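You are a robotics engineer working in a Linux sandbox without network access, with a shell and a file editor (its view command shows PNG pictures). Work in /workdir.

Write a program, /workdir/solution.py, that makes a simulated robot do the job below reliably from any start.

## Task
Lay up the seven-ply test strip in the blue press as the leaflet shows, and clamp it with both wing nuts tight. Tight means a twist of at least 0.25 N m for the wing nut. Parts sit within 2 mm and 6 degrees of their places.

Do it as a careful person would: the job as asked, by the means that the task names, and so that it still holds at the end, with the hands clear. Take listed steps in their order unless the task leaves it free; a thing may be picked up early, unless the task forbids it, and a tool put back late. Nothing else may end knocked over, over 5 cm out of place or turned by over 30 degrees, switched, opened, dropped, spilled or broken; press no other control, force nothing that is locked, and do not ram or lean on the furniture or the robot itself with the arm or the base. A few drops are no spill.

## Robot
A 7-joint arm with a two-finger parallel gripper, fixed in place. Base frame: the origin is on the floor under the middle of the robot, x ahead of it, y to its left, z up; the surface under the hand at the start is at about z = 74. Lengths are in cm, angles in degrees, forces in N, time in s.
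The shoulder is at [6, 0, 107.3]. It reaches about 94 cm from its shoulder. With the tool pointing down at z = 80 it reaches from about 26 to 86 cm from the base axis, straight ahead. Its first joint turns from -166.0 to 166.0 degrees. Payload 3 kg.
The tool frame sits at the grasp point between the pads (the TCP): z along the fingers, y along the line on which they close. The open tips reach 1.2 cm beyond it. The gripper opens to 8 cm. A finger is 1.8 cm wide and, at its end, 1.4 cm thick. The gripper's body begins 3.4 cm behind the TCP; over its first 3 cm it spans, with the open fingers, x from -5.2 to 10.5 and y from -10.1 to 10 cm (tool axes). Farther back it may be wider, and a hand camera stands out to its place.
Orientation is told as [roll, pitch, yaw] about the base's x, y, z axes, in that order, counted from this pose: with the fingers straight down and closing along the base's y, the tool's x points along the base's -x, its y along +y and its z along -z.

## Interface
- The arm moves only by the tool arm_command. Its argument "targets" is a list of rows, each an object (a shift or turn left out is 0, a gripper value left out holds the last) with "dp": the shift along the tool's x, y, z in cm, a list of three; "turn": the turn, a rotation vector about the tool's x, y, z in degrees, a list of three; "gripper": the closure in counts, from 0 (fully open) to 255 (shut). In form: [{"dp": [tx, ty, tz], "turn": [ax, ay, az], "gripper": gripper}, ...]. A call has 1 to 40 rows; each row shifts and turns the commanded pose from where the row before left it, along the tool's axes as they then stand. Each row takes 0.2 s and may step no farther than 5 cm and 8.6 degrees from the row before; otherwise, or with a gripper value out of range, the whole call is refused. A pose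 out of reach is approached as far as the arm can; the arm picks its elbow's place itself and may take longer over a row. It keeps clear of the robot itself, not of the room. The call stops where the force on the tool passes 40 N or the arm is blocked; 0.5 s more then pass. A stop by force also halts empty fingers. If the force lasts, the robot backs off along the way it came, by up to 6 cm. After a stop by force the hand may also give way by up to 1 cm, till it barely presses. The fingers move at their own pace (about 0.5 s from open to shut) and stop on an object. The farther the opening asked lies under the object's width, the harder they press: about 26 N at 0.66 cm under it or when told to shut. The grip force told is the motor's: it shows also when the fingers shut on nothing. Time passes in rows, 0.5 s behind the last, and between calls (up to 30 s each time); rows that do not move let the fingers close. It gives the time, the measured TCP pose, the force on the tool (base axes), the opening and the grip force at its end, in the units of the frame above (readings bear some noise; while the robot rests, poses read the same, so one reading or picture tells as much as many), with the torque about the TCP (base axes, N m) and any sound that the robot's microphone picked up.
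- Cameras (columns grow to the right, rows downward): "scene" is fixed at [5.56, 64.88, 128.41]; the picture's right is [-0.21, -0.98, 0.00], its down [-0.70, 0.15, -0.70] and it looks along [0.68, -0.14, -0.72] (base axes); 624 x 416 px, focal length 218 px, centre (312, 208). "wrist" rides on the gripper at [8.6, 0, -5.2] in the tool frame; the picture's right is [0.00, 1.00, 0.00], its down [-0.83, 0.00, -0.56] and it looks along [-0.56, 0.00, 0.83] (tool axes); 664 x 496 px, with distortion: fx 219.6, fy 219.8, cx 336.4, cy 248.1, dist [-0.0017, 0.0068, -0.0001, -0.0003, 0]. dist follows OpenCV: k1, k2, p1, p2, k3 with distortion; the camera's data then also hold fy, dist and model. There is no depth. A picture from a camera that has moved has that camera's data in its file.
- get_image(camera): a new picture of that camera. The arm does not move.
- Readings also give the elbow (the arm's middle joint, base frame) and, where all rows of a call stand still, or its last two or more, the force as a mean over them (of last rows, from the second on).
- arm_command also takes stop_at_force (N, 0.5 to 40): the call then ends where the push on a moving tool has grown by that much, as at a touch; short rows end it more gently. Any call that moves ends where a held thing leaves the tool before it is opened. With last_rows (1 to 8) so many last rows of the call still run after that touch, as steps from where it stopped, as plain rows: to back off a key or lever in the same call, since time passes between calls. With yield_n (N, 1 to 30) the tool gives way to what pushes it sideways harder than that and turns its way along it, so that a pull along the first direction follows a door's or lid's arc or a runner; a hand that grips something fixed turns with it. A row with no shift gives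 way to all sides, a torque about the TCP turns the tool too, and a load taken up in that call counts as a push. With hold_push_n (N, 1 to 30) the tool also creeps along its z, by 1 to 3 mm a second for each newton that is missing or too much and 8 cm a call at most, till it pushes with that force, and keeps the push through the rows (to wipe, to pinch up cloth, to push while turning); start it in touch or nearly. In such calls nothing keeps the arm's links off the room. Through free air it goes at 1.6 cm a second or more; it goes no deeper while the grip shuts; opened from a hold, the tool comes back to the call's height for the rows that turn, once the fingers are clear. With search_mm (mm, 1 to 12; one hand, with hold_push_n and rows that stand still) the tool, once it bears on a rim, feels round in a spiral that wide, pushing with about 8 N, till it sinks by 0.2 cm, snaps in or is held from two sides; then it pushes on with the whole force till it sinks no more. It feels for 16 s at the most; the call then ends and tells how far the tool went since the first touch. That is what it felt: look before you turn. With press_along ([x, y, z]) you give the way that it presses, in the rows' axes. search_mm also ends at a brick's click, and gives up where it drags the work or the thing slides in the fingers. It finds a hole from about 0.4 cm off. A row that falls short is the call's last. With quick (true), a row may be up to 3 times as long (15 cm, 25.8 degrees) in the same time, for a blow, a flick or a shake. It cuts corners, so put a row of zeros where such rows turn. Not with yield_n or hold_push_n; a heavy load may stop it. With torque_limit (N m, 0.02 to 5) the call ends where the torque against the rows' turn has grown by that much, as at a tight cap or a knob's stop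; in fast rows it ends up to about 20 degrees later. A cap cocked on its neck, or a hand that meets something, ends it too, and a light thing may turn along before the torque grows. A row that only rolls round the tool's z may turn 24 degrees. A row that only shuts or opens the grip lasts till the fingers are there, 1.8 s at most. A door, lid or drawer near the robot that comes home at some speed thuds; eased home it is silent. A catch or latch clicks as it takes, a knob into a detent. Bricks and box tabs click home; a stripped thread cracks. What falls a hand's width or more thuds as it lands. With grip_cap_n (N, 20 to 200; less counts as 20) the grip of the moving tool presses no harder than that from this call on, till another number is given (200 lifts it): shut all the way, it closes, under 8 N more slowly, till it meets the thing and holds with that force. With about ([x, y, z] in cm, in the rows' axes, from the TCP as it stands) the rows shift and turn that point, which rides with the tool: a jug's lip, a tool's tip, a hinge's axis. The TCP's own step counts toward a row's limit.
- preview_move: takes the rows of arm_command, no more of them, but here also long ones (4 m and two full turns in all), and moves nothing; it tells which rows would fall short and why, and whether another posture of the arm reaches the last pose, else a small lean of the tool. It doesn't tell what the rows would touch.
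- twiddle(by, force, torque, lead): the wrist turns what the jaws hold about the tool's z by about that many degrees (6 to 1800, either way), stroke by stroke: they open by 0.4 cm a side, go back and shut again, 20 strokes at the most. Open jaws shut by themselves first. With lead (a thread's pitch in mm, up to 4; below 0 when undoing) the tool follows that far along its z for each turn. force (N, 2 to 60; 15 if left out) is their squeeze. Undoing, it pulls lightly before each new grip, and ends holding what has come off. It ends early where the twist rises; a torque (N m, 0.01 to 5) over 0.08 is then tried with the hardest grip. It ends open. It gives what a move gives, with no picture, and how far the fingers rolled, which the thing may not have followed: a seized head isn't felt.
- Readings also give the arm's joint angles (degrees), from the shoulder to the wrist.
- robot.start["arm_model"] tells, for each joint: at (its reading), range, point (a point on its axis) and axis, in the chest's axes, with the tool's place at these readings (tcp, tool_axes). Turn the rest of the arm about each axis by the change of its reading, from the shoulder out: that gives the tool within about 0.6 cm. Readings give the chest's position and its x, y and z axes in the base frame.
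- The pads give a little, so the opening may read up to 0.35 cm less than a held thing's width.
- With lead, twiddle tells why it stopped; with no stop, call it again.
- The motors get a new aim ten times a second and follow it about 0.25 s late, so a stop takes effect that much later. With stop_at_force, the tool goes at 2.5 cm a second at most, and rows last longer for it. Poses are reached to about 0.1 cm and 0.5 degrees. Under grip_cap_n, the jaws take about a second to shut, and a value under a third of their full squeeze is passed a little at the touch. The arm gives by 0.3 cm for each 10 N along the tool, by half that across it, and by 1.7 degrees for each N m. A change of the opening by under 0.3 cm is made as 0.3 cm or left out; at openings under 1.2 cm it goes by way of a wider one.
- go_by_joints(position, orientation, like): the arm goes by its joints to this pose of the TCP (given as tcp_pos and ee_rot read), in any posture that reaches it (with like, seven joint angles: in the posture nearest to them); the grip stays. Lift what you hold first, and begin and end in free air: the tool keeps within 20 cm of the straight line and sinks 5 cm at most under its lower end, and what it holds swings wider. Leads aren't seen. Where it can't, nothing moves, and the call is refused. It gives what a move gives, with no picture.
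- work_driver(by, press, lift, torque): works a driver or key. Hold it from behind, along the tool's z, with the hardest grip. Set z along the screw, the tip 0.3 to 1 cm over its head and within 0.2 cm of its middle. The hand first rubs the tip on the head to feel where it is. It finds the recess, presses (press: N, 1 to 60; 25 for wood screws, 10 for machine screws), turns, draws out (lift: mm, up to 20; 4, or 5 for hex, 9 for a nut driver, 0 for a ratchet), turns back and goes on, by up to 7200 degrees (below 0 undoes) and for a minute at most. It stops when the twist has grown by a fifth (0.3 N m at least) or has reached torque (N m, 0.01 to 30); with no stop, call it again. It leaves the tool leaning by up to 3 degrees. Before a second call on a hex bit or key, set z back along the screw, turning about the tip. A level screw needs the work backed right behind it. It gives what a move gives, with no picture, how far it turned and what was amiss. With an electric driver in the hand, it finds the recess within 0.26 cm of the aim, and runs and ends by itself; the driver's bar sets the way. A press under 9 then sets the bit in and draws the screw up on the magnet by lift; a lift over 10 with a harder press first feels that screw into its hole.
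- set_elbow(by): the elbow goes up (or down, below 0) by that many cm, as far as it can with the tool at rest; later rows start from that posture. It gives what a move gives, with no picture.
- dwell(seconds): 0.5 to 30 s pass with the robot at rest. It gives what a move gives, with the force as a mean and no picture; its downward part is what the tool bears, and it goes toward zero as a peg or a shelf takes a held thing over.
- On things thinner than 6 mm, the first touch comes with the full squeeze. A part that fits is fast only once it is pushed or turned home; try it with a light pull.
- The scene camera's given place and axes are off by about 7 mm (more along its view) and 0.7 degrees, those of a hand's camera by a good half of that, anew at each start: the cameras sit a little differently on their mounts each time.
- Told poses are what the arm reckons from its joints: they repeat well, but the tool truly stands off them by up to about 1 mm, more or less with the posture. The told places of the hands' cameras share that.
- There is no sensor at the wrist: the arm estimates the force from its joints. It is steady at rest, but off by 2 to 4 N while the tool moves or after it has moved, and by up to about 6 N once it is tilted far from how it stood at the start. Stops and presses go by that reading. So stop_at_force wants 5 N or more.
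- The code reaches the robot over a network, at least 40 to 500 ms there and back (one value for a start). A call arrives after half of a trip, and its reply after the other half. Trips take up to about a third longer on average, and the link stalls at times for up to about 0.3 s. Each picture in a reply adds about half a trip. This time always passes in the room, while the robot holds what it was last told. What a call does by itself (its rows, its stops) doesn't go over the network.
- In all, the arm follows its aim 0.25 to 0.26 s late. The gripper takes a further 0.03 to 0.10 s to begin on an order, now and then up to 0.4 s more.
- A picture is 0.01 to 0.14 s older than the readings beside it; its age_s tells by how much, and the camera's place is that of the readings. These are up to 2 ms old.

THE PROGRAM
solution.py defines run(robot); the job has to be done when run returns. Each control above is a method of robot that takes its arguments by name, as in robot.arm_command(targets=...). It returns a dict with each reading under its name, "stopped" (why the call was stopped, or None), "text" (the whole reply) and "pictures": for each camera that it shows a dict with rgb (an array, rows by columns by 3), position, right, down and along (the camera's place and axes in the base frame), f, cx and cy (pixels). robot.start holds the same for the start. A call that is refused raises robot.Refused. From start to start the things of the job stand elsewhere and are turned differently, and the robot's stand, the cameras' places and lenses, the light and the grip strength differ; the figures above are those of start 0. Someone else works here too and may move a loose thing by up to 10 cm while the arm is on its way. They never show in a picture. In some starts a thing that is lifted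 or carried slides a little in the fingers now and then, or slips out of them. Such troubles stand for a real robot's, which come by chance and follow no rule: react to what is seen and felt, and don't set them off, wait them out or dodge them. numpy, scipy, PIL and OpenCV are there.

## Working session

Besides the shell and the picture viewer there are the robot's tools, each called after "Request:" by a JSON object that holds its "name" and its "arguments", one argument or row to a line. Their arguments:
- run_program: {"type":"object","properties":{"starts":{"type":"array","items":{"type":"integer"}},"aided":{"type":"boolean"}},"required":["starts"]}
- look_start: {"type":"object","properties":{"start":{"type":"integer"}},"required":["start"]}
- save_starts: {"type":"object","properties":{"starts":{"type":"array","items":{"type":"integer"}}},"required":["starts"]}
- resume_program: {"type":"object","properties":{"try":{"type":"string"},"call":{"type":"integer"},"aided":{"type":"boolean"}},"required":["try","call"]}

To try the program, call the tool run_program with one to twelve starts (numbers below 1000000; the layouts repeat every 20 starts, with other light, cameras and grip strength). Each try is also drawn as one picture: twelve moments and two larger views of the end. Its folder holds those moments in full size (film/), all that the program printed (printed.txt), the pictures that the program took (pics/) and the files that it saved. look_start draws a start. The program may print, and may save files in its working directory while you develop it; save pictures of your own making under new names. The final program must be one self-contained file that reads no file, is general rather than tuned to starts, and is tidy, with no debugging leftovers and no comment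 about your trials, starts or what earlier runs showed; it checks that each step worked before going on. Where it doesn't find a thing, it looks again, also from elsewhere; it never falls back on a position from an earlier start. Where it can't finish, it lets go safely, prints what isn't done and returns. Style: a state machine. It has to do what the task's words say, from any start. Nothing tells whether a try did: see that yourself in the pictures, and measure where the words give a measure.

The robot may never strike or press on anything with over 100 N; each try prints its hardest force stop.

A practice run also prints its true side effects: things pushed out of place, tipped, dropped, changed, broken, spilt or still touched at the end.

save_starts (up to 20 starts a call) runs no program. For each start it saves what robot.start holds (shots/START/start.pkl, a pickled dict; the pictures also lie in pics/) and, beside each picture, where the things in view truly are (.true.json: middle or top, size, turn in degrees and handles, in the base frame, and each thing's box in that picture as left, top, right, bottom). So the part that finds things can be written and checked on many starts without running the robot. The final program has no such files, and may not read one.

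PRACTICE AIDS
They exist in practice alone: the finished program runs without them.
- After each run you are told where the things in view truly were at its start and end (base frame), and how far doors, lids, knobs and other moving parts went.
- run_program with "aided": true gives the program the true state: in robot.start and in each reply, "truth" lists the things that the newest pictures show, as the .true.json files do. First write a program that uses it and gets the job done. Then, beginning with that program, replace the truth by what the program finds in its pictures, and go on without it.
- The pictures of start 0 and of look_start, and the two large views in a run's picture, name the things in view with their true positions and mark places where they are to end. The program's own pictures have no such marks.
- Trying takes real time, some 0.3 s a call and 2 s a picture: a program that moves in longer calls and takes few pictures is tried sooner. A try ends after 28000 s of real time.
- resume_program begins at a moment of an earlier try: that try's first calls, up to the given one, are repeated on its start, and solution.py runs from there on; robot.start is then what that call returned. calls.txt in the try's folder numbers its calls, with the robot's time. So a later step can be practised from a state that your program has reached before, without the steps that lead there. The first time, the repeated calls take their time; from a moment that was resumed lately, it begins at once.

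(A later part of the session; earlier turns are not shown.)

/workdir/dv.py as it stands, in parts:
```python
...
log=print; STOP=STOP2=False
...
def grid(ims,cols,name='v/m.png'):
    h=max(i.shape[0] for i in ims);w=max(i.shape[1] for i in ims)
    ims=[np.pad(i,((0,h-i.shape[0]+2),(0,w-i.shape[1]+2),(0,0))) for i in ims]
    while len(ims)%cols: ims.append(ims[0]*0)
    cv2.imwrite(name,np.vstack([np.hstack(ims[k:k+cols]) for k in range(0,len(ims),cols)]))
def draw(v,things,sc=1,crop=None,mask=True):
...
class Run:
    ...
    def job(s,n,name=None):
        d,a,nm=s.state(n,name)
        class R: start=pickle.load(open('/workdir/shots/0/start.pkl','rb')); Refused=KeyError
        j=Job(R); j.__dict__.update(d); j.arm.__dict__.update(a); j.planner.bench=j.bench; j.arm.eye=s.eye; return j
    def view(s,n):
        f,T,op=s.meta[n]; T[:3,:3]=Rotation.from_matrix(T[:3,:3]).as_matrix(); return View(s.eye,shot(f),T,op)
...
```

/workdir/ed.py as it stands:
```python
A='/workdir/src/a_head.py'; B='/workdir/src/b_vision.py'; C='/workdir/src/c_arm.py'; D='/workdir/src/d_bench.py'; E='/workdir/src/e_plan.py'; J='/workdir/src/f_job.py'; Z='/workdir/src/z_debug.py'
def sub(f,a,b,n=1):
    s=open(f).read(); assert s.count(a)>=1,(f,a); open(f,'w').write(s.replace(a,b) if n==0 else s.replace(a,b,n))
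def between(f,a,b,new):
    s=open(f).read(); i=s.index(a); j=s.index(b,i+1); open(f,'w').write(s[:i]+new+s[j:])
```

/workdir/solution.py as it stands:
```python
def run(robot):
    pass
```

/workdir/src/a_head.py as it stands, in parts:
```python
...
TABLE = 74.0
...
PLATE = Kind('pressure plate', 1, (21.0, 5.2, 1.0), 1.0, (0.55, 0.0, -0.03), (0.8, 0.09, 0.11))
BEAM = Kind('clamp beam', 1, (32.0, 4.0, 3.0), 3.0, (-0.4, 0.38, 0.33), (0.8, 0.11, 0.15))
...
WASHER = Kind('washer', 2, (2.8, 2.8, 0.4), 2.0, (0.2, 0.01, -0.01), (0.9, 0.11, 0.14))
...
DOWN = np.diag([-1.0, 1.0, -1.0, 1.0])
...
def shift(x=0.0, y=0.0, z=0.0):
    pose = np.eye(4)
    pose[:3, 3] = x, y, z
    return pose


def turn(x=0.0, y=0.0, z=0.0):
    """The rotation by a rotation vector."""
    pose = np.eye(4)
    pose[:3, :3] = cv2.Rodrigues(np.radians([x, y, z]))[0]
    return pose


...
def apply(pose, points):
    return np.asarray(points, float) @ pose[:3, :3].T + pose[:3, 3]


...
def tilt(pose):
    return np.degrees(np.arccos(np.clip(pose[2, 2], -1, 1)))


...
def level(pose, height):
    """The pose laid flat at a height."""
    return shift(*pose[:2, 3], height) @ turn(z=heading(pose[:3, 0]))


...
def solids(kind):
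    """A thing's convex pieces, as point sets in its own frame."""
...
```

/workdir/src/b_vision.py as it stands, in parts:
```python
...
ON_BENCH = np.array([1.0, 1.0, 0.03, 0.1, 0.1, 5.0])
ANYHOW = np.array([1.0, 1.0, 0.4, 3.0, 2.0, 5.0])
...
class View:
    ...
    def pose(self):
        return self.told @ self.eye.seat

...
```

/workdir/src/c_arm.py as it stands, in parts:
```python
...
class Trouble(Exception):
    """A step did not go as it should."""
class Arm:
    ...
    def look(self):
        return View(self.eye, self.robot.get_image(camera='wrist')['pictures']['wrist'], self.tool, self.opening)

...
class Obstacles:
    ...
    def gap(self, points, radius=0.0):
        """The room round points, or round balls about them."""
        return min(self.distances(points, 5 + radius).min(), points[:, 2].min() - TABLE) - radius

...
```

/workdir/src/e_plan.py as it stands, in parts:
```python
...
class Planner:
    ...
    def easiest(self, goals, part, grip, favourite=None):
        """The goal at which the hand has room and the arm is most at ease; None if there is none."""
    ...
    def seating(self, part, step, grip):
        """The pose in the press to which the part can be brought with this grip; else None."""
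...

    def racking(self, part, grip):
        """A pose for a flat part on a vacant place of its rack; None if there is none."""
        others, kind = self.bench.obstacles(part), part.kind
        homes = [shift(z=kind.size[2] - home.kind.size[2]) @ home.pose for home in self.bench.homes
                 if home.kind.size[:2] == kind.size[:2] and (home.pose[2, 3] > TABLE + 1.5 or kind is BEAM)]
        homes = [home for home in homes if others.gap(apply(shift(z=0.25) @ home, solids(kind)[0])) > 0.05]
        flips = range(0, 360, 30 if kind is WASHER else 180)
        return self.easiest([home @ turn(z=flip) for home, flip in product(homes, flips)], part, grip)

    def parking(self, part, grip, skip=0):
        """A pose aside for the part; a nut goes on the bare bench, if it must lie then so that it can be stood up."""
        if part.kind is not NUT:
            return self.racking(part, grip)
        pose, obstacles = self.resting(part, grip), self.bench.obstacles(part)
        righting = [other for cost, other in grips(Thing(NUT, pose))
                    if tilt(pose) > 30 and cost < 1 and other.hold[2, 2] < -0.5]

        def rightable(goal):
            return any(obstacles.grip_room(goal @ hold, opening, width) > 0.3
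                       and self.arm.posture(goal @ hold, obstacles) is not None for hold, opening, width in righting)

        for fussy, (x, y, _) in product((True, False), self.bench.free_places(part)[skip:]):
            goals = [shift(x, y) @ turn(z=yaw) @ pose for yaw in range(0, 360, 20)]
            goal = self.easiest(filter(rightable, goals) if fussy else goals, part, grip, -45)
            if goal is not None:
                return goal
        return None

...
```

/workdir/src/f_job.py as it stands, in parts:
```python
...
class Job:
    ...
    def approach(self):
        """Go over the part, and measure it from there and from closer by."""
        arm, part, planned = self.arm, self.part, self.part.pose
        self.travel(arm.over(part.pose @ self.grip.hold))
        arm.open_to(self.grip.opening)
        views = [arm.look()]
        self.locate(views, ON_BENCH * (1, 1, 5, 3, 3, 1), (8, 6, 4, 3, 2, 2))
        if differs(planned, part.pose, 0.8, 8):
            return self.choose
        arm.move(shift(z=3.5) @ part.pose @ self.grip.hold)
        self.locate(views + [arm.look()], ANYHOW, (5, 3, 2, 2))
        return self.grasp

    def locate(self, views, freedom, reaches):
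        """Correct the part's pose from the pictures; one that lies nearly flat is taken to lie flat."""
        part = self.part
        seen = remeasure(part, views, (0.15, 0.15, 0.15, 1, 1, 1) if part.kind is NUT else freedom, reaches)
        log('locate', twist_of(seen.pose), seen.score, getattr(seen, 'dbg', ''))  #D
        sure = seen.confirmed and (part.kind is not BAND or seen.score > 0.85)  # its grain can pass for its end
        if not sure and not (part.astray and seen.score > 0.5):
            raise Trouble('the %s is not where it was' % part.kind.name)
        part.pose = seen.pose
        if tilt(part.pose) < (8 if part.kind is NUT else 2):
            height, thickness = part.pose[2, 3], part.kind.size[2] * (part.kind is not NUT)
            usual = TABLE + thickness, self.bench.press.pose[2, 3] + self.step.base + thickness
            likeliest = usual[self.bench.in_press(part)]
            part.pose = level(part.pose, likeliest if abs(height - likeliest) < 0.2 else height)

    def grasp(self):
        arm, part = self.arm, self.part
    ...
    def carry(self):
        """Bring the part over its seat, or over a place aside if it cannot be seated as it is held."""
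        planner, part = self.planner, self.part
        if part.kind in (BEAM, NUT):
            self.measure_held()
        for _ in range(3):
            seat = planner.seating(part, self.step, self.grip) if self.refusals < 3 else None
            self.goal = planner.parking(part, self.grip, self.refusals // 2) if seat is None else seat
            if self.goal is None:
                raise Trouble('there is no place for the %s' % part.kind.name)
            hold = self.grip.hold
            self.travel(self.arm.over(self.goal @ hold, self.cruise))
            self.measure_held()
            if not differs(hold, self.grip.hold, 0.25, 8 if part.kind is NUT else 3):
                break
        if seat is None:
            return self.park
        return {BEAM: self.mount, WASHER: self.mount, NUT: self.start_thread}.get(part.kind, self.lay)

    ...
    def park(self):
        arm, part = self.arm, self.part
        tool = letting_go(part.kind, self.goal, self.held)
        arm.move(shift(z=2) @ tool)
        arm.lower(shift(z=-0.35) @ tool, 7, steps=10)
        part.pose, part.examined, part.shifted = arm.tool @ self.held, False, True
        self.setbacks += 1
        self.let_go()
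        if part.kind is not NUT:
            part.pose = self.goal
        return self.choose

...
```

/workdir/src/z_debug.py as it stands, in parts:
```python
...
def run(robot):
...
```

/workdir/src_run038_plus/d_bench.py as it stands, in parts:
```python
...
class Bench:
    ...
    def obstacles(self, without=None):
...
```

```bash
cd /workdir && awk '/after call 373/{f=1} f{print} /after call 402/{exit}' runs/056_start211/log.txt | grep -v '^   view' | cut -c1-190 | head -70; sed -n 300,389p src/b_vision.py
```

```text
== tick_off [13 laid] after call 373 t=686 cpu=88
== choose [14 laid] after call 373 t=686 cpu=88
  grip clamp beam 0.84 (array([ 41.36,  25.86,  76.4 ,  -0.03,  -0.05, 133.96]), 5.4)
== approach [14 laid] after call 373 t=686 cpu=88
   #374 go_ t=688 p=[41.34, 25.85, 87.59] r=[-0.2, 0.1, 134.1] F=[1.5, 2.0, 0.2] T=[-0.21, 0.32, 0.06] w=0.00 g=27  
   #375 arm t=689 p=[41.32, 25.84, 87.62] r=[-0.1, -0.1, 133.8] F=[2.1, 2.2, -0.1] T=[-0.16, 0.26, -0.01] w=5.45 g=0  mean force: [2.06, 2.25, -0.16] | joints allow a turn about the tool's z
   #376 pic
  locate [ 38.16  29.25  77.03   0.14  -0.13 134.01] 1.0 [(12, 1.0), (40, 1.0), (12, 1.0), (40, 1.0), (26, 1.0)]
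   #377 arm t=690 p=[41.38, 25.94, 79.81] r=[-0.1, -0.1, 133.8] F=[2.6, 1.6, 1.2] T=[-0.13, 0.33, 0.22] w=5.45 g=0  joints allow a turn about the tool's z of: [260.0, -160.0]
   #378 pic
  locate [ 38.14  29.25  77.05  -3.    -6.57 133.95] 0.8022710622710623 [(12, 0.58), (71, 1.0), (12, 0.75), (70, 0.99), (39, 0.69)]
== grasp [14 laid] after call 378 t=690 cpu=88
   #379 arm t=693 p=[41.36, 25.98, 76.33] r=[-5.9, 0.2, 134.1] F=[1.6, 3.0, 1.3] T=[-0.42, 0.0, 0.26] w=5.45 g=0  joints allow a turn about the tool's z of: [270.0, -160.0]
   #380 arm t=695 p=[41.42, 26.04, 76.43] r=[-5.7, 0.1, 134.1] F=[1.5, 3.2, 2.6] T=[-0.4, 0.19, 0.18] w=4.10 g=34  mean force: [1.46, 3.29, 2.49] | joints allow a turn about the tool's z of:
   #381 arm t=697 p=[41.3, 25.94, 91.6] r=[-5.9, 0.1, 134.1] F=[1.6, 1.2, -4.6] T=[-0.15, 0.18, -0.2] w=4.02 g=32  joints allow a turn about the tool's z of: [220.0, -110.0]
== carry [14 laid] after call 381 t=697 cpu=89
   #382 pic
  in hand [-0.01 -0.05  0.07  0.05 -0.21  0.16] 0.67 [(0, 0), (8, 1.0), (0, 0), (8, 1.0), (5, 0.0)]
   #383 go_ t=699 p=[48.84, 33.8, 91.52] r=[-0.1, 0.2, 134.8] F=[-0.4, 1.3, -2.0] T=[-0.23, -0.02, 0.11] w=4.02 g=32  
   #384 pic
  in hand [-0.   -0.06 -0.04  0.06 -0.05  0.16] 0.67 [(0, 0), (8, 1.0), (0, 0), (8, 1.0), (5, 0.0)]
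== mount [14 laid] after call 384 t=699 cpu=89
   #385 arm t=701 p=[48.91, 33.72, 86.38] r=[-0.2, 0.2, 134.8] F=[-0.2, 1.9, -2.3] T=[-0.19, 0.22, 0.18] w=4.02 g=32  joints allow a turn about the tool's z of: [250.0, -150.0]
   #386 arm t=702 p=[48.84, 33.79, 86.41] r=[-0.1, 0.2, 134.8] F=[-0.8, 2.1, -2.9] T=[-0.36, 0.11, 0.18] w=4.02 g=32  joints allow a turn about the tool's z of: [250.0, -150.0]
   #387 arm t=704 p=[48.83, 33.8, 84.33] r=[0.2, 0.7, 134.6] F=[1.9, 2.1, -1.3] T=[-0.42, 0.34, 0.27] w=4.00 g=31 STOP stopped in row 8: the force on the tool changed by as much as was asked
   #388 arm t=721 p=[48.49, 33.85, 84.27] r=[0.0, 0.2, 135.0] F=[0.3, -1.6, 3.3] T=[0.2, 0.08, 0.04] w=4.00 g=31  mean force: [-0.14, 1.75, 4.18] | joints allow a turn about the tool's z of:
   #389 arm t=723 p=[48.46, 33.87, 84.26] r=[0.0, 0.1, 135.1] F=[0.8, 0.8, -3.7] T=[0.1, 0.12, 0.02] w=4.00 g=31 STOP stopped in row 3: the force on the tool changed by as much as was asked;
   #390 arm t=740 p=[48.27, 33.53, 84.26] r=[0.0, 0.4, 134.0] F=[11.2, -9.5, 5.4] T=[0.02, 0.22, 0.46] w=4.00 g=30  mean force: [0.23, 1.87, 4.15] | joints allow a turn about the tool's z of
  let go [ 0.26  0.53  8.98  0.02  0.2  -0.79]
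  TROUBLE the clamp beam does not go over the stud
== recover [14 laid] after call 390 t=740 cpu=89
   #391 dwe t=741 p=[48.28, 33.53, 84.25] r=[-0.1, 0.3, 134.0] F=[12.0, -8.6, 3.9] T=[0.16, 0.24, 0.32] w=4.00 g=31  mean force: [11.47, -9.02, 5.05]
   #392 arm t=742 p=[47.83, 33.96, 91.32] r=[0.1, 0.2, 134.1] F=[0.2, 2.3, -4.5] T=[-0.1, 0.27, 0.06] w=4.00 g=31  joints allow a turn about the tool's z of: [220.0, -120.0]
== carry [14 laid] after call 392 t=742 cpu=89
   #393 pic
  in hand [ 0.04 -0.09 -0.02  0.12 10.22  0.01] 0.96 [(0, 0), (12, 1.0), (0, 0), (12, 0.92), (2, 0.0)]
   #394 go_ t=744 p=[48.85, 33.82, 91.62] r=[0.0, -10.0, 134.7] F=[0.4, 0.4, -5.2] T=[-0.18, 0.06, 0.14] w=4.00 g=31  
   #395 pic
  in hand [ 0.01 -0.04  0.04  0.07  0.06  0.05] 1.0 [(0, 0), (12, 1.0), (0, 0), (13, 1.0), (2, 0.0)]
== mount [14 laid] after call 395 t=744 cpu=90
   #396 arm t=745 p=[48.86, 33.79, 86.34] r=[0.0, -10.0, 134.7] F=[-0.2, 0.2, -3.1] T=[-0.03, 0.14, 0.21] w=4.00 g=31  joints allow a turn about the tool's z of: [260.0, -150.0]
   #397 arm t=748 p=[48.8, 33.8, 84.34] r=[0.1, -9.7, 134.7] F=[-1.3, 1.5, -1.2] T=[-0.07, -0.17, 0.11] w=4.00 g=31 STOP stopped in row 7: the force on the tool changed by as much as was ask
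   #398 arm t=765 p=[48.42, 33.69, 84.27] r=[0.0, -10.2, 135.2] F=[0.1, 2.0, 2.3] T=[0.3, 0.2, -0.04] w=4.00 g=31  mean force: [-0.1, 0.82, 3.36] | joints allow a turn about the tool's z of:
   #399 arm t=766 p=[48.38, 33.66, 84.27] r=[0.0, -10.2, 135.2] F=[0.1, -0.1, -0.4] T=[0.18, 0.22, -0.04] w=4.00 g=31 STOP stopped in row 3: the force on the tool changed by as much as was a
   #400 arm t=783 p=[48.12, 33.5, 84.25] r=[0.1, -10.0, 135.1] F=[0.7, 0.2, 2.4] T=[0.12, 0.53, 0.1] w=4.00 g=31  mean force: [-0.07, 1.82, 4.27] | joints allow a turn about the tool's z of:
  let go [0.3  0.74 8.96 0.12 0.08 0.33]
  TROUBLE the clamp beam does not go over the stud
== recover [14 laid] after call 400 t=783 cpu=90
   #401 dwe t=784 p=[48.12, 33.5, 84.25] r=[0.0, -10.0, 135.1] F=[1.4, 0.6, 2.9] T=[0.08, 0.48, 0.04] w=4.00 g=30  mean force: [1.3, 0.66, 2.86]
   #402 arm t=785 p=[48.1, 33.46, 91.36] r=[0.1, -9.9, 135.1] F=[-0.1, 1.6, -3.8] T=[-0.18, 0.01, 0.01] w=4.00 g=31  joints allow a turn about the tool's z of: [230.0, -100.0]
== carry [14 laid] after call 402 t=785 cpu=90
        _, reddish, yellowish = (logs - view.eye.grey).T
        brass = (yellowish - 2.5 * np.maximum(reddish - 0.25, 0) - 0.4 * np.maximum(3.8 - logs[:, 0], 0) - 0.3) / 0.36
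        gleam = np.where(green > 185, np.log((green + 1) / (blue + 1)) - view.eye.grey[2], 0)
        return np.clip(brass, gleam > 0.35, 1), (gleam <= 0.35) & ((gleam > 0.1) | (green > 240))

    def centre(self, place):
        """The point near the place at which the lines of sight to the brass meet."""
        stiffness, pull = 0.02 * np.eye(3), 0.02 * place
        for view, pixels, brass, _ in self.patches:
            pixel = (brass ** 2 @ pixels + view.project(place)) / (brass @ brass + 1)
            ray = view.pose[:3, :3] @ np.r_[(pixel - view.lens[2:]) / view.lens[:2], 1]
            across = np.eye(3) - np.outer(ray, ray) / (ray @ ray)
            stiffness, pull = stiffness + across, pull + across @ view.pose[:3, 3]
        return np.linalg.solve(stiffness, pull)

    def drawn(self, pose):
        for view, pixels, brass, blur in self.patches:
            outside = np.inf
            for solid in self.solids:
                hull = cv2.convexHull(view.project(apply(pose, solid)).astype(np.float32))[:, 0]
                normals = (np.roll(hull, -1, 0) - hull)[:, ::-1] * (1, -1)
                normals /= norm(normals, axis=1, keepdims=True) + 1e-9
                outside = np.minimum(outside, (normals @ pixels.T - (normals * hull).sum(1)[:, None]).max(0))
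            yield np.clip(0.5 - outside / (2 * blur), 0, 1), brass

    def misfit(self, pose):
        return np.concatenate([model - brass for model, brass in self.drawn(pose)])

    def improve(self, start, freedom, rounds=8):
        """The nut near the start that fits best; its score is the overlap of model and brass."""
        if not self.patches:
            return Thing(NUT, start)
        pose, stiffness = start, np.asarray(freedom, float) ** -2.0
        nudges = np.array([0.03, 0.03, 0.03, 1.0, 1.0, 1.0])
        for _ in range(rounds):
            misfit = self.misfit(pose)
            slopes = np.stack([self.misfit(pose @ pose_of(nudge)) - misfit for nudge in np.diag(nudges)], 1) / nudges
            step = np.linalg.solve(slopes.T @ slopes + np.diag(stiffness),
                                   -slopes.T @ misfit - stiffness * twist_of(inv(start) @ pose))
            pose = pose @ pose_of(step)
        model, brass = np.hstack(list(self.drawn(pose)))
        return Thing(NUT, pose, np.minimum(model, brass).sum() / (np.maximum(model, brass).sum() + 1e-6))


def fit_nut(views, place):
    """The pose of a wing nut near the place, which may stand, lie on its hub or lean on its wing tips."""
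    fit, rough = NutFit(views, place), []
    if not fit.patches:
        return Thing(NUT, shift(*place))
    for middle, (lying, span) in product((place, fit.centre(place)), ((0, 180), (90, 360), (119, 360))):
        starts = [shift(*middle) @ turn(z=yaw) @ turn(x=lying) @ shift(z=-1.25) for yaw in range(0, span, 20)]
        starts.sort(key=lambda start: norm(fit.misfit(start)))
        rough += [fit.improve(start, (1, 1, 1, 3, 8, 5), 4) for start in starts[:span // 180]]
    return fit.improve(max(rough, key=lambda nut: nut.score).pose, (1, 1, 1, 10, 10, 15))


def remeasure(thing, views, freedom, reaches=(8, 6, 4, 3, 2, 2)):
    """The thing as the pictures show it near its known pose."""
    if thing.kind is NUT:
        return NutFit(views, thing.middle).improve(thing.pose, freedom)
    fitted = copy(thing)
    refine([fitted], views, freedom, reaches)
    return fitted


def fit_held(part, view):
    """The pose of a part in the hand, which may have slid or pivoted between the pads."""
    if part.kind is NUT:
        slid_only, turned = (remeasure(part, [view], (0.1, 0.1, 0.1) + (angle,) * 3) for angle in (0.01, 5))
        return turned if turned.score > slid_only.score + 0.02 else slid_only
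    part.held, part.tint = True, view.tint_of(part)
    held, fits = inv(view.tool) @ part.pose, [remeasure(part, [view], IN_HAND, (4, 3, 2, 2))]
    slides = [(x, 0, 0) for x in (0, 0.7, -0.7, 1.6, -1.6, 2.6, -2.6)] + [(0, 0.5, 0)]
    for x, z, pitch in slides + [(0, 0, pitch) for pitch in (8, -8, 18, -18)]:
        if fits[-1].score > 0.88:
            break
        part.pose = view.tool @ shift(x, 0, z) @ turn(y=pitch) @ held
        fit = remeasure(part, [view], IN_HAND, (14, 10, 6, 4, 3, 2))
        fits += [fit] * (fit.ends or not x)
    return max(fits, key=lambda fit: fit.score + 0.06 * (fit is fits[0]))


def fit_fallen(rough, views):
    """The pose of a part that may lie at any slope."""
    pitch = 12 if rough.kind.size[0] > 10 else 24
    fits = [remeasure(Thing(rough.kind, rough.pose @ turn(*slope, 0)), views, FALLEN, (12, 9, 6, 4, 3, 2))
            for slope in ((0, 0), (28, 0), (-28, 0), (0, pitch), (0, -pitch))]
    return remeasure(max(fits, key=lambda fit: fit.score + fit.weakest), views, FALLEN)
```

```bash
cd /workdir && cat > p1.py <<'EOF'
from ed import *
sub(J,"""        self.locate(views, ON_BENCH * (1, 1, 5, 3, 3, 1), (8, 6, 4, 3, 2, 2))
        if differs""","""        score = self.locate(views, ON_BENCH * (1, 1, 5, 3, 3, 1), (8, 6, 4, 3, 2, 2))
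        if differs""")
sub(J,"""        self.locate(views + [arm.look()], ANYHOW, (5, 3, 2, 2))
        return self.grasp
""","""        loss = score - self.locate(views + [arm.look()], ANYHOW, (5, 3, 2, 2))
        if part.kind.size[0] > 10 and loss > 0.13 + 0.04 * self.setbacks:  # moved along its length, it still half fits
            raise Trouble('the %s has been moved' % part.kind.name)
        return self.grasp
""")
sub(J,'''"""Correct the part's pose from the pictures; one that lies nearly flat is taken to lie flat."""''',
 '''"""Correct the part's pose from the pictures, and tell the score; a nearly flat part is taken to lie flat."""''')
sub(J,"""            part.pose = level(part.pose, likeliest if abs(height - likeliest) < 0.2 else height)
""","""            part.pose = level(part.pose, likeliest if abs(height - likeliest) < 0.2 else height)
        return seen.score
""")
sub(J,"""            seat = planner.seating(part, self.step, self.grip) if self.refusals < 3 else None
            self.goal = planner.parking(part, self.grip, self.refusals // 2) if seat is None else seat
""","""            seat = planner.seating(part, self.step, self.grip)
            hopeless = seat is None or self.refusals >= (1 if part.kind is BEAM else 3)
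            aside = planner.parking(part, self.grip, self.refusals // 2) if hopeless else None
            self.goal = seat if aside is None else aside
""")
sub(J,"""        if seat is None:
            return self.park""","""        if aside is not None:
            return self.park""")
sub(J,"""            part.pose = self.goal
        return self.choose""","""            part.pose = level(self.goal, TABLE + BEAM.top) if part.kind is BEAM else self.goal
        return self.choose""")
between(E,"    def racking(self","    def parking(self",'''    def racking(self, part, grip):
        """A pose for a flat part on a vacant place of its rack, or for the beam on the bench; None if there is none."""
        others, kind = self.bench.obstacles(part), part.kind
        homes = [shift(z=kind.size[2] - home.kind.size[2]) @ home.pose for home in self.bench.homes
                 if (home.kind in (BEAM, PLATE) if kind is BEAM
                     else home.kind.size[:2] == kind.size[:2] and home.pose[2, 3] > TABLE + 1.5)]
        goals = [home @ turn(z=flip) for home, flip in product(homes, range(0, 360, 30 if kind is WASHER else 180))
                 if others.gap(apply(shift(z=0.25) @ home, solids(kind)[0])) > 0.05]
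        goal = self.easiest(goals, part, grip)
        if goal is None and kind is BEAM:  # if it has pivoted between the pads, it pivots back as it meets the bench
            place, slope = grip.hold[:3, 3], np.degrees(np.arcsin(grip.hold[0, 2]))
            goal = self.easiest([home @ shift(*place) @ turn(y=slope) @ shift(*-place) for home in goals], part, grip)
        return goal

''')
EOF
python p1.py && cat > bm.py <<'EOF'
import dv
from dv import *
dv.log=lambda *a:None
seen={}
for d in sorted(glob.glob('runs/0[3-5][0-9]_start*'))[::-1]:
    lay=int(d.split('start')[1])%20
    if lay in seen or not glob.glob(d+'/states.pkl'): continue
    try:
        R=Run(d[5:]); n=[x[0] for x in R.S if x[1]=='mount' and x[2]==14][0]
    except Exception: continue
    j=R.job(n,'mount'); seen[lay]=1; out=''
    for pitch in (-26,-16,-10,0,10,16,26):
        g=j.grip._replace(hold=j.grip.hold@turn(y=pitch))
        goal=j.planner.racking(j.part,g)
        out+='x' if goal is None else '.' if tilt(goal)<1 else 's' if tilt(goal@g.hold@DOWN)<7 else '?'
    print(lay,out,end=' | ')
EOF
python bm.py
cat > st2.py <<'EOF'
import glob,re
rows=[]
for f in sorted(glob.glob('runs/0[2-5][0-9]_start*/log.txt')):
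    L=[l for l in open(f) if not l.startswith('   ')]; kind=None; sc=[]
    for l in L:
        m=re.match(r'  grip (\D+) ',l)
        if m: kind=m.group(1)
        if l.startswith('== '):
            if len(sc)==2 and kind in('face veneer','core veneer','pressure plate','clamp beam'): rows.append((round(sc[0]-sc[1],2),kind[:5],f.split('/')[1],l.split()[1]))
            sc=[]
        m=re.match(r'  locate \[.*?\] ([\d.]+)',l)
        if m: sc.append(float(m.group(1)))
rows.sort(reverse=True); print(len(rows)); print(rows[:26])
EOF
python st2.py
```

```text
0 ....... | 19 ....... | 18 x.....x | 17 s...sss | 16 ss...ss | 15 ....... | 1 sss.sss | 11 ss...ss | 14 ....... | 13 ss....s | 12 ss...ss | 10 ....... | 6 ....... | 3 s...... | 7 ....... | 5 ..s..s. | 2 ....... | 9 ....... | 8 s.....s | 4 s.....s | 652
[(0.51, 'press', '024_start37', 'recover'), (0.49, 'press', '056_start421', 'recover'), (0.48, 'press', '038_start372', 'recover'), (0.41, 'press', '042_start406', 'recover'), (0.34, 'press', '056_start436', 'grasp'), (0.28, 'clamp', '024_start35', 'grasp'), (0.25, 'clamp', '030_start118', 'grasp'), (0.2, 'clamp', '056_start211', 'grasp'), (0.19, 'clamp', '021_start7', 'recover'), (0.14, 'core ', '032_start216', 'grasp'), (0.13, 'press', '024_start30', 'grasp'), (0.12, 'press', '033_start208', 'grasp'), (0.12, 'press', '021_start2', 'grasp'), (0.11, 'core ', '024_start36', 'grasp'), (0.11, 'clamp', '038_start302', 'grasp'), (0.11, 'clamp', '022_start16', 'grasp'), (0.08, 'press', '042_start406', 'grasp'), (0.08, 'clamp', '032_start202', 'grasp'), (0.08, 'clamp', '030_start111', 'grasp'), (0.08, 'clamp', '022_start4', 'grasp'), (0.08, 'clamp', '022_start17', 'grasp'), (0.07, 'clamp', '033_start208', 'grasp'), (0.07, 'clamp', '030_start118', 'grasp'), (0.06, 'clamp', '042_start401',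 'grasp'), (0.06, 'clamp', '033_start218', 'grasp'), (0.06, 'clamp', '024_start33', 'grasp')]
```

```bash
cd /workdir && cat build.py && cat ex_cu.py && cat lg.sh
```

```text
"""build.py dev [RUNDIR CALL [extra.py]] | final"""
import sys,glob,pickle,base64,zlib,re
core=''.join(open(f).read() for f in sorted(glob.glob('/workdir/src/[a-y]_*.py')))
if sys.argv[1]=='final':
    out=''.join(l for l in core.splitlines(True) if not l.rstrip().endswith('#D'))
else:
    out=core+open('/workdir/src/z_debug.py').read()
    if len(sys.argv)>3:
        r=glob.glob('/workdir/runs/'+sys.argv[2]+'*')[0]; n=int(sys.argv[3])
        S=pickle.load(open(glob.glob(r+'/**/states.pkl',recursive=True)[0],'rb')); s=[x for x in S if x[0]==n][-1 if len(sys.argv)>4 else 0]; print(r,s[:3])
        st=pickle.load(open('/workdir/shots/0/start.pkl','rb'))
        out+='_RESUME=(%d,%r,%r)\n'%(n,base64.b64encode(zlib.compress(s[3])),{k:st[k] for k in ('arm_model','chest position')})
        if len(sys.argv)>4: out+=open(sys.argv[4]).read()+'\n_EXTRA=extra\n'
open('/workdir/solution.py','w').write(out); compile(out,'s','exec')
def extra(job):
    job.steps = job.steps[:5]
    Job.tighten = Job.finish
    job.resume = job.choose
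    job.run()
#!/bin/bash
# lg.sh RUN PATTERN BEFORE AFTER [nth] : compact log round the nth match
f=runs/$1/log.txt; n=$(grep -n -E "$2" $f | sed -n "${5:-1}p" | cut -d: -f1)
grep -vn '^   view' $f | awk -F: -v a=$((n-$3)) -v b=$((n+$4)) '$1>=a && $1<=b' | cut -d: -f2- | sed -E 's/ T=\[[^]]*\]//; s/joints allow.*//; s/mean force.*//; s/STOP stopped in (row [0-9]+).*/STOP \1/; s/np.float64//g' | grep -v ' pic$' | cut -c1-${W:-175}
```

```bash
cd /workdir && cat > ex_bm.py <<'EOF'
def extra(job):
    job.steps = job.steps[:15]
    Job.tighten = Job.finish
    job.resume = job.carry if job.holding else job.approach
    job.run()
EOF
python build.py dev 056_start211 402 ex_bm.py
```

```text
/workdir/runs/056_start211 (402, 'carry', 14)
```

Request:
{"name": "resume_program", "arguments": {
  "try": "056_start211",
  "call": 402
}}

```text
start 211: the program ran to its end; ended at 843 s after 39 calls; force stops 0; side effects: none; picture: runs/058_start211/film.png
truly, at the start (base frame, cm): face veneer middle [58.5, -1.0, 75.9], turned -46.0 degrees; crossband middle [1.8, 54.3, 76.0], turned -49.0 degrees; crossband middle [8.1, 47.6, 76.0], turned -47.0 degrees; crossband middle [14.4, 40.9, 76.0], turned -48.0 degrees; core veneer middle [64.2, 4.8, 75.9], turned -44.0 degrees; crossband middle [7.9, 60.0, 76.0], turned -45.0 degrees; crossband middle [14.2, 53.3, 76.0], turned -46.0 degrees; crossband middle [20.4, 46.5, 76.0], turned -47.0 degrees; core veneer middle [75.9, 16.4, 75.9], turned -45.0 degrees; crossband middle [14.0, 65.7, 76.0], turned -49.0 degrees; crossband middle [20.2, 58.9, 76.0], turned -49.0 degrees; crossband middle [26.5, 52.2, 76.0], turned -45.0 degrees; face veneer middle [69.9, 10.8, 75.9], turned -45.0 degrees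; pressure plate middle [40.2, 16.2, 74.5], turned -52.0 degrees; clamp beam middle [38.2, 29.2, 75.5], turned -46.0 degrees; thick washer middle [15.2, 77.3, 75.8], turned -37.0 degrees
truly, at the end (base frame, cm): pressure plate middle [45.6, 37.1, 78.5], turned -45.0 degrees; clamp beam middle [45.7, 37.1, 80.5], turned -45.0 degrees; thick washer middle [15.2, 77.3, 75.8], turned -37.0 degrees; thick washer middle [19.9, 73.8, 75.8], turned -37.0 degrees; wing nut middle [35.0, 76.3, 75.0], turned 105.0 degrees; wing nut middle [26.8, 65.9, 75.8], turned -13.0 degrees; leaflet middle [73.2, 49.3, 87.3], turned -26.0 degrees; long stick board middle [67.2, 7.7, 74.9], turned -45.0 degrees; wide stick board middle [14.2, 53.3, 74.9], turned -47.0 degrees
Setback: the clamp beam is not where it was.
laid 15 t 842.7 ['the clamp beam is not where it was']
```

```bash
cd /workdir && W=150 ./lg.sh 058_start211 'after call 402' 0 75
```

```text
== carry [14 laid] after call 402 t=0 cpu=0
  in hand [-0.03 -0.    0.04  0.01 15.51 -0.  ] 0.93 [(12, 1.0), (24, 1.0), (0, 0), (24, 0.79), (16, 0.94)]
   #404 go_ t=787 p=[44.9, 29.53, 94.41] r=[0.3, -4.0, 134.3] F=[0.0, 3.1, -3.7] w=4.00 g=31  
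   #405 go_ t=789 p=[41.33, 25.86, 91.62] r=[-0.1, 0.0, 133.8] F=[0.4, 3.3, -4.1] w=4.00 g=31  
  in hand [-0.04  0.   -0.07 -0.08 -0.4   0.02] 0.71 [(12, 1.0), (24, 0.92), (0, 0), (24, 0.92), (16, 0.0)]
== park [14 laid] after call 406 t=789 cpu=1
   #407 arm t=791 p=[41.4, 25.83, 78.56] r=[-0.2, 0.3, 133.9] F=[1.6, 0.7, -2.3] w=3.97 g=30  
   #408 arm t=794 p=[41.34, 25.87, 76.57] r=[-0.1, 0.2, 134.0] F=[1.1, 0.0, -3.6] w=4.00 g=35 STOP row 12
   #409 arm t=795 p=[41.35, 25.88, 76.58] r=[-0.1, 0.3, 134.0] F=[1.3, 0.3, -1.2] w=5.18 g=0  
   #410 arm t=797 p=[41.3, 25.81, 87.64] r=[-0.1, 0.3, 134.0] F=[-0.3, 1.6, -3.2] w=5.18 g=0  
== choose [14 laid] after call 410 t=797 cpu=1
  grip clamp beam 1.05 (array([ 35.12,  32.33,  76.19,   2.84,  -1.21, -46.05]), 5.4)
== approach [14 laid] after call 410 t=797 cpu=2
   #411 go_ t=803 p=[35.1, 32.36, 87.64] r=[3.2, -0.1, -46.0] F=[2.5, 1.1, -1.4] w=5.18 g=0  
   #412 arm t=804 p=[35.1, 32.35, 87.63] r=[3.2, -0.1, -46.0] F=[2.4, 0.9, -1.3] w=5.48 g=0  
  locate [ 37.64  29.67  76.92   0.05  -0.03 133.85] 0.46474358974358976 [(0, 0), (39, 0.85), (12, 0.17), (39, 0.85), (28, 0.0)]
  TROUBLE the clamp beam is not where it was
== recover [14 laid] after call 413 t=804 cpu=2
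   #414 dwe t=805 p=[35.1, 32.35, 87.64] r=[3.2, -0.1, -46.0] F=[2.5, 0.8, -1.6] w=5.48 g=0  
== search [14 laid] after call 414 t=805 cpu=2
   #415 arm t=806 p=[35.1, 32.35, 87.64] r=[3.2, -0.1, -46.0] F=[2.5, 1.2, -1.3] w=7.99 g=0  
   #416 go_ t=808 p=[38.28, 29.05, 92.03] r=[0.0, 0.1, -8.0] F=[2.4, 0.3, -1.4] w=7.99 g=0  
   #418 go_ t=811 p=[38.27, 29.05, 92.02] r=[0.0, 0.0, 71.9] F=[1.0, 1.5, -1.0] w=7.99 g=0  
   #420 go_ t=814 p=[38.28, 29.04, 92.02] r=[0.2, 0.0, 152.1] F=[1.4, 1.9, -0.8] w=7.99 g=0  
  spot clamp beam 0.87 0.94 [ 41.59  25.57  77.03  -0.46  -1.39 133.81]
  spot clamp beam 0.63 0.27 [ 40.15  25.53  80.6   16.44  10.3  136.6 ]
  spot clamp beam 0.43 0.94 [ 41.59  25.57  77.03  -0.45  -1.38 133.81]
  spot clamp beam 0.40 0.30 [ 38.65  26.58  81.8   19.6   12.53 137.03]
  spot clamp beam 0.39 0.46 [ 41.32  25.36  78.18  -3.09   7.06 132.02]
  spot clamp beam 0.35 0.38 [ 36.33  31.07  77.03  -0.35  -1.19 133.8 ]
  spot clamp beam 0.35 0.71 [ 41.45  25.45  77.63  -1.43   3.85 132.9 ]
  spot clamp beam 0.29 0.27 [ 36.39  28.53  82.12  14.27  28.4  132.31]
== choose [14 laid] after call 421 t=814 cpu=7
  grip clamp beam 0.29 (array([ 44.79,  22.26,  76.32,  -0.45,  -1.38, 133.81]), 5.4)
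== approach [14 laid] after call 421 t=814 cpu=7
   #422 go_ t=821 p=[44.84, 22.22, 87.62] r=[-1.2, -0.1, 133.9] F=[1.1, 2.0, -0.4] w=7.99 g=0  
   #423 arm t=822 p=[44.8, 22.26, 87.62] r=[-1.2, -0.2, 133.7] F=[1.3, 1.3, -0.3] w=5.40 g=0  
  locate [ 41.61  25.65  77.03  -0.29  -1.43 133.81] 1.0 [(12, 1.0), (40, 1.0), (12, 1.0), (40, 1.0), (25, 1.0)]
   #425 arm t=824 p=[44.86, 22.31, 79.82] r=[-0.2, -0.1, 133.8] F=[1.0, 1.5, 0.2] w=5.40 g=0  
  locate [ 41.61  25.67  77.07  -0.52  -1.32 133.85] 0.9971428571428571 [(12, 1.0), (70, 1.0), (12, 1.0), (70, 0.99), (37, 1.0)]
== grasp [14 laid] after call 426 t=824 cpu=7
   #427 arm t=826 p=[44.81, 22.35, 76.34] r=[-0.2, -0.1, 133.8] F=[0.2, 3.0, 0.6] w=5.40 g=0  
   #428 arm t=828 p=[44.8, 22.33, 76.33] r=[-0.2, -0.1, 133.8] F=[-0.4, 2.3, 2.5] w=4.00 g=35  
   #429 arm t=830 p=[44.75, 22.34, 91.6] r=[0.0, 0.2, 133.8] F=[1.5, 2.4, -4.5] w=4.00 g=35  
== carry [14 laid] after call 429 t=830 cpu=7
  in hand [-0.01 -0.08 -0.1   0.17  0.12  0.02] 0.93 [(0, 0), (9, 1.0), (0, 0), (8, 1.0), (5, 0.8)]
   #431 go_ t=831 p=[48.88, 33.78, 91.59] r=[-0.1, -0.3, 134.7] F=[2.3, -0.9, -2.5] w=4.00 g=35  
  in hand [ 0.03 -0.08 -0.01  0.16 -0.18  0.02] 0.93 [(0, 0), (9, 1.0), (0, 0), (8, 1.0), (5, 0.8)]
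== mount [14 laid] after call 432 t=831 cpu=7
   #433 arm t=833 p=[48.9, 33.8, 86.21] r=[-0.2, -0.1, 134.7] F=[1.5, 0.9, -2.6] w=4.00 g=35  
   #434 arm t=834 p=[48.9, 33.77, 86.22] r=[-0.1, -0.1, 134.7] F=[1.4, 1.0, -2.8] w=4.00 g=35  
   #435 arm t=837 p=[48.89, 33.78, 81.45] r=[-0.1, -0.1, 134.7] F=[0.8, 1.6, -2.2] w=4.00 g=35  
   #436 arm t=838 p=[48.89, 33.78, 81.48] r=[-0.1, -0.1, 134.7] F=[0.6, 1.6, -2.2] w=4.00 g=35  
  let go [ 0.   -0.03  6.38  0.1  -0.05 -0.01]
== release [14 laid] after call 436 t=838 cpu=8
   #437 arm t=839 p=[48.89, 33.79, 81.49] r=[-0.2, -0.1, 134.7] F=[0.5, 1.0, 0.4] w=5.18 g=0  
```

View /workdir/runs/058_start211/film.png

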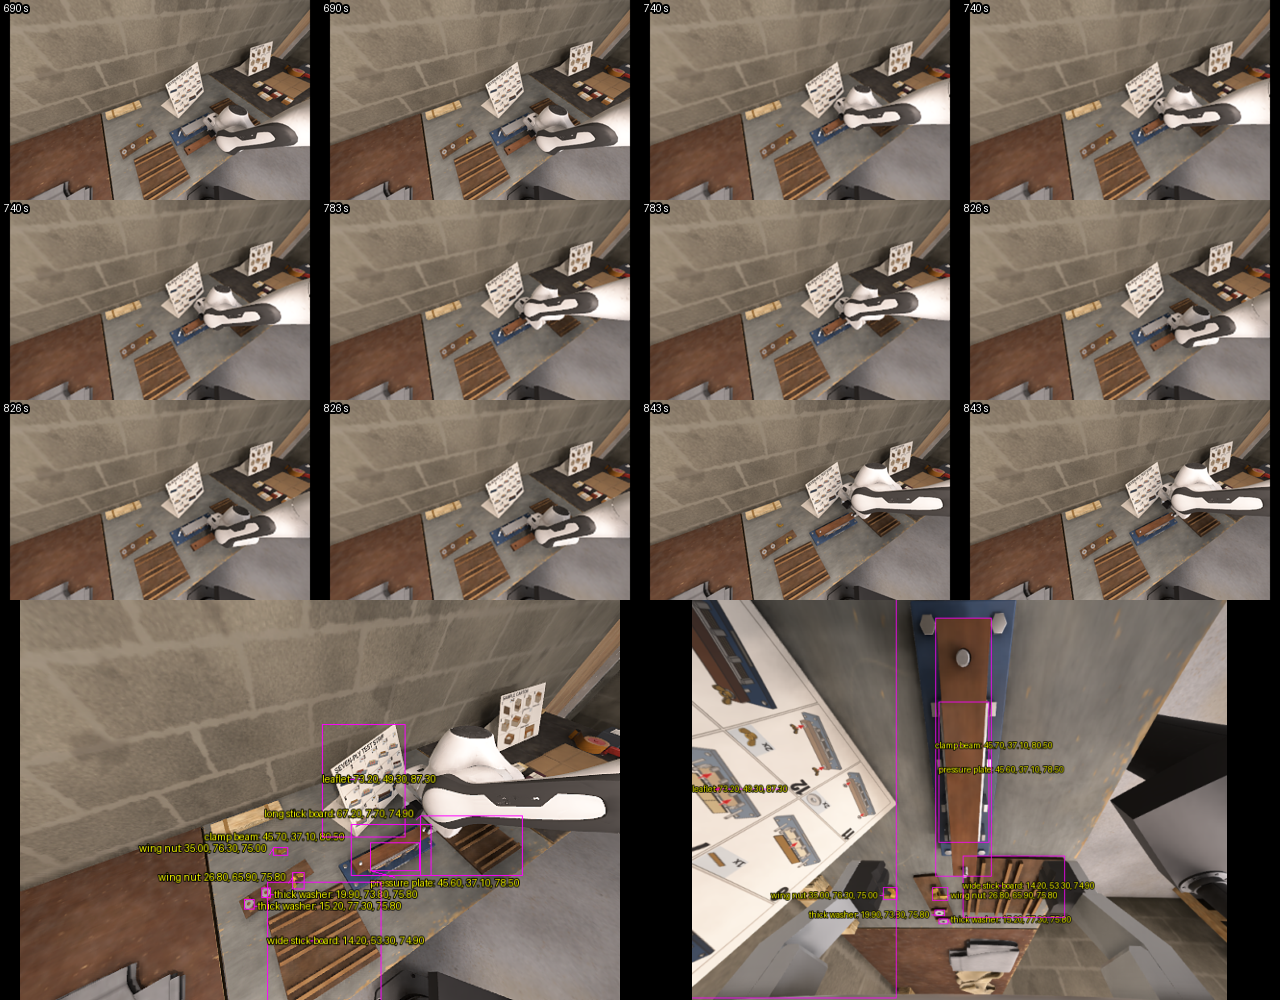

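```bash
cd /workdir && python build.py dev 056_start211 381 ex_bm.py
```

```text
/workdir/runs/056_start211 (381, 'carry', 14)
```

Request:
{"name": "resume_program", "arguments": {
  "try": "056_start211",
  "call": 381
}}

```text
start 211: the program ran to its end; ended at 811 s after 53 calls; force stops 0; side effects: none; picture: runs/059_start211/film.png
truly, at the start (base frame, cm): face veneer middle [58.5, -1.0, 75.9], turned -46.0 degrees; crossband middle [1.8, 54.3, 76.0], turned -49.0 degrees; crossband middle [8.1, 47.6, 76.0], turned -47.0 degrees; crossband middle [14.4, 40.9, 76.0], turned -48.0 degrees; core veneer middle [64.2, 4.8, 75.9], turned -44.0 degrees; crossband middle [7.9, 60.0, 76.0], turned -45.0 degrees; crossband middle [14.2, 53.3, 76.0], turned -46.0 degrees; crossband middle [20.4, 46.5, 76.0], turned -47.0 degrees; core veneer middle [75.9, 16.4, 75.9], turned -45.0 degrees; crossband middle [14.0, 65.7, 76.0], turned -49.0 degrees; crossband middle [20.2, 58.9, 76.0], turned -49.0 degrees; crossband middle [26.5, 52.2, 76.0], turned -45.0 degrees; face veneer middle [69.9, 10.8, 75.9], turned -45.0 degrees; pressure plate middle [40.2, 16.2, 74.5], turned -52.0 degrees; clamp beam middle [38.2, 29.2, 75.5], turned -46.0 degrees; thick washer middle [15.2, 77.3, 75.8], turned -37.0 degrees
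truly, at the end (base frame, cm): pressure plate middle [45.6, 37.2, 78.5], turned -45.0 degrees; clamp beam middle [45.6, 37.2, 80.5], turned -45.0 degrees; thick washer middle [15.2, 77.3, 75.8], turned -37.0 degrees; thick washer middle [19.9, 73.8, 75.8], turned -37.0 degrees; wing nut middle [35.0, 76.3, 75.0], turned 105.0 degrees; wing nut middle [26.8, 65.9, 75.8], turned -13.0 degrees; leaflet middle [73.2, 49.3, 87.3], turned -26.0 degrees; long stick board middle [67.2, 7.7, 74.9], turned -45.0 degrees; wide stick board middle [14.2, 53.3, 74.9], turned -47.0 degrees
Setback: the clamp beam does not go over the stud.
Setback: the clamp beam is not where it was.
laid 15 t 811.2 ['the clamp beam does not go over the stud', 'the clamp beam is not where it was']
```

```bash
cd /workdir && python build.py dev 056_start211 373 ex_bm.py
```

```text
/workdir/runs/056_start211 (373, 'approach', 14)
```

Request:
{"name": "resume_program", "arguments": {
  "try": "056_start211",
  "call": 373
}}

```text
start 211: the program ran to its end; ended at 806 s after 58 calls; force stops 0; side effects: none; picture: runs/060_start211/film.png
truly, at the start (base frame, cm): face veneer middle [58.5, -1.0, 75.9], turned -46.0 degrees; crossband middle [1.8, 54.3, 76.0], turned -49.0 degrees; crossband middle [8.1, 47.6, 76.0], turned -47.0 degrees; crossband middle [14.4, 40.9, 76.0], turned -48.0 degrees; core veneer middle [64.2, 4.8, 75.9], turned -44.0 degrees; crossband middle [7.9, 60.0, 76.0], turned -45.0 degrees; crossband middle [14.2, 53.3, 76.0], turned -46.0 degrees; crossband middle [20.4, 46.5, 76.0], turned -47.0 degrees; core veneer middle [75.9, 16.4, 75.9], turned -45.0 degrees; crossband middle [14.0, 65.7, 76.0], turned -49.0 degrees; crossband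 middle [20.2, 58.9, 76.0], turned -49.0 degrees; crossband middle [26.5, 52.2, 76.0], turned -45.0 degrees; face veneer middle [69.9, 10.8, 75.9], turned -45.0 degrees; pressure plate middle [40.2, 16.2, 74.5], turned -52.0 degrees; clamp beam middle [38.2, 29.2, 75.5], turned -46.0 degrees; thick washer middle [15.2, 77.3, 75.8], turned -37.0 degrees
truly, at the end (base frame, cm): pressure plate middle [45.7, 37.1, 78.5], turned -45.0 degrees; clamp beam middle [45.6, 37.0, 80.5], turned -45.0 degrees; thick washer middle [15.2, 77.3, 75.8], turned -37.0 degrees; thick washer middle [19.9, 73.8, 75.8], turned -37.0 degrees; wing nut middle [35.0, 76.3, 75.0], turned 105.0 degrees; wing nut middle [26.8, 65.9, 75.8], turned -13.0 degrees; leaflet middle [73.2, 49.3, 87.3], turned -26.0 degrees; long stick board middle [67.2, 7.7, 74.9], turned -45.0 degrees; wide stick board middle [14.2, 53.3, 74.9], turned -47.0 degrees
Setback: the clamp beam does not go over the stud.
Setback: the clamp beam is not where it was.
laid 15 t 805.8 ['the clamp beam does not go over the stud', 'the clamp beam is not where it was']
```

```bash
cd /workdir && W=170 ./lg.sh 060_start211 'after call 373' 0 16; python - <<'EOF'
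from dv import *
R=Run('056_start211'); p=R.job(373,'approach').part
grid([draw(R.view(n),[p],1,None,False) for n in (376,378)],2)
EOF
```

```text
== approach [14 laid] after call 373 t=0 cpu=1
   #374 go_ t=687 p=[41.37, 25.81, 87.66] r=[-0.2, -0.1, 133.7] F=[0.4, 3.2, -0.3] w=0.00 g=27  
   #375 arm t=688 p=[41.37, 25.84, 87.64] r=[-0.1, -0.1, 133.8] F=[0.3, 3.2, -0.3] w=5.45 g=0  
  locate [ 38.18  29.22  77.03   0.18  -0.13 134.04] 1.0 [(12, 1.0), (40, 1.0), (12, 1.0), (40, 1.0), (26, 1.0)]
   #377 arm t=690 p=[41.43, 25.91, 79.84] r=[-0.1, -0.1, 133.8] F=[0.5, 2.2, 0.4] w=5.45 g=0  
  locate [ 38.16  29.23  77.04  -0.98  -2.3  134.06] 0.9289473684210525 [(12, 0.92), (71, 1.0), (12, 0.83), (70, 1.0), (38, 0.89)]
== grasp [14 laid] after call 378 t=690 cpu=1
   #379 arm t=693 p=[41.38, 25.93, 76.34] r=[-0.1, -0.1, 133.8] F=[-0.4, 2.4, 0.6] w=5.45 g=0  
   #380 arm t=694 p=[41.32, 25.91, 76.37] r=[0.0, -0.1, 134.0] F=[-0.9, 1.4, 2.4] w=4.00 g=35  
   #381 arm t=697 p=[41.3, 25.84, 91.58] r=[0.0, -0.1, 133.9] F=[0.5, 2.5, -4.9] w=4.00 g=35  
== carry [14 laid] after call 381 t=697 cpu=1
```

View /workdir/v/m.png

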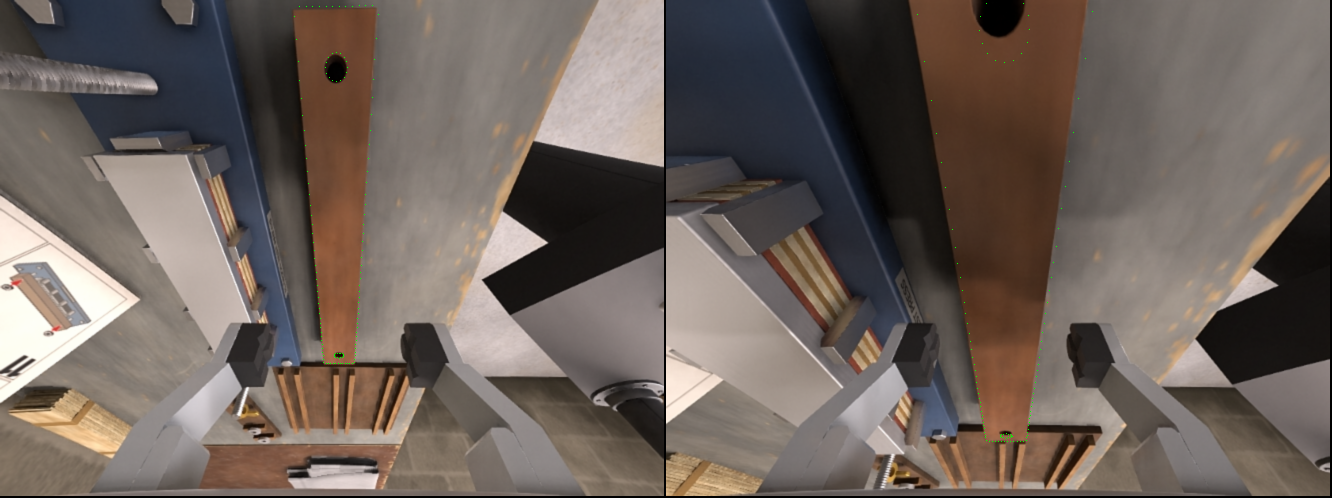

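```bash
cd /workdir && python build.py final && python lint.py; grep -nE '#D|dbg|STOP|log\(' solution.py | grep -v 'np\.log'; awk 'length>120{print FILENAME": "FNR}' solution.py; wc -l solution.py; cp solution.py final_061.py
```

```text
never read: []
1875 solution.py
```

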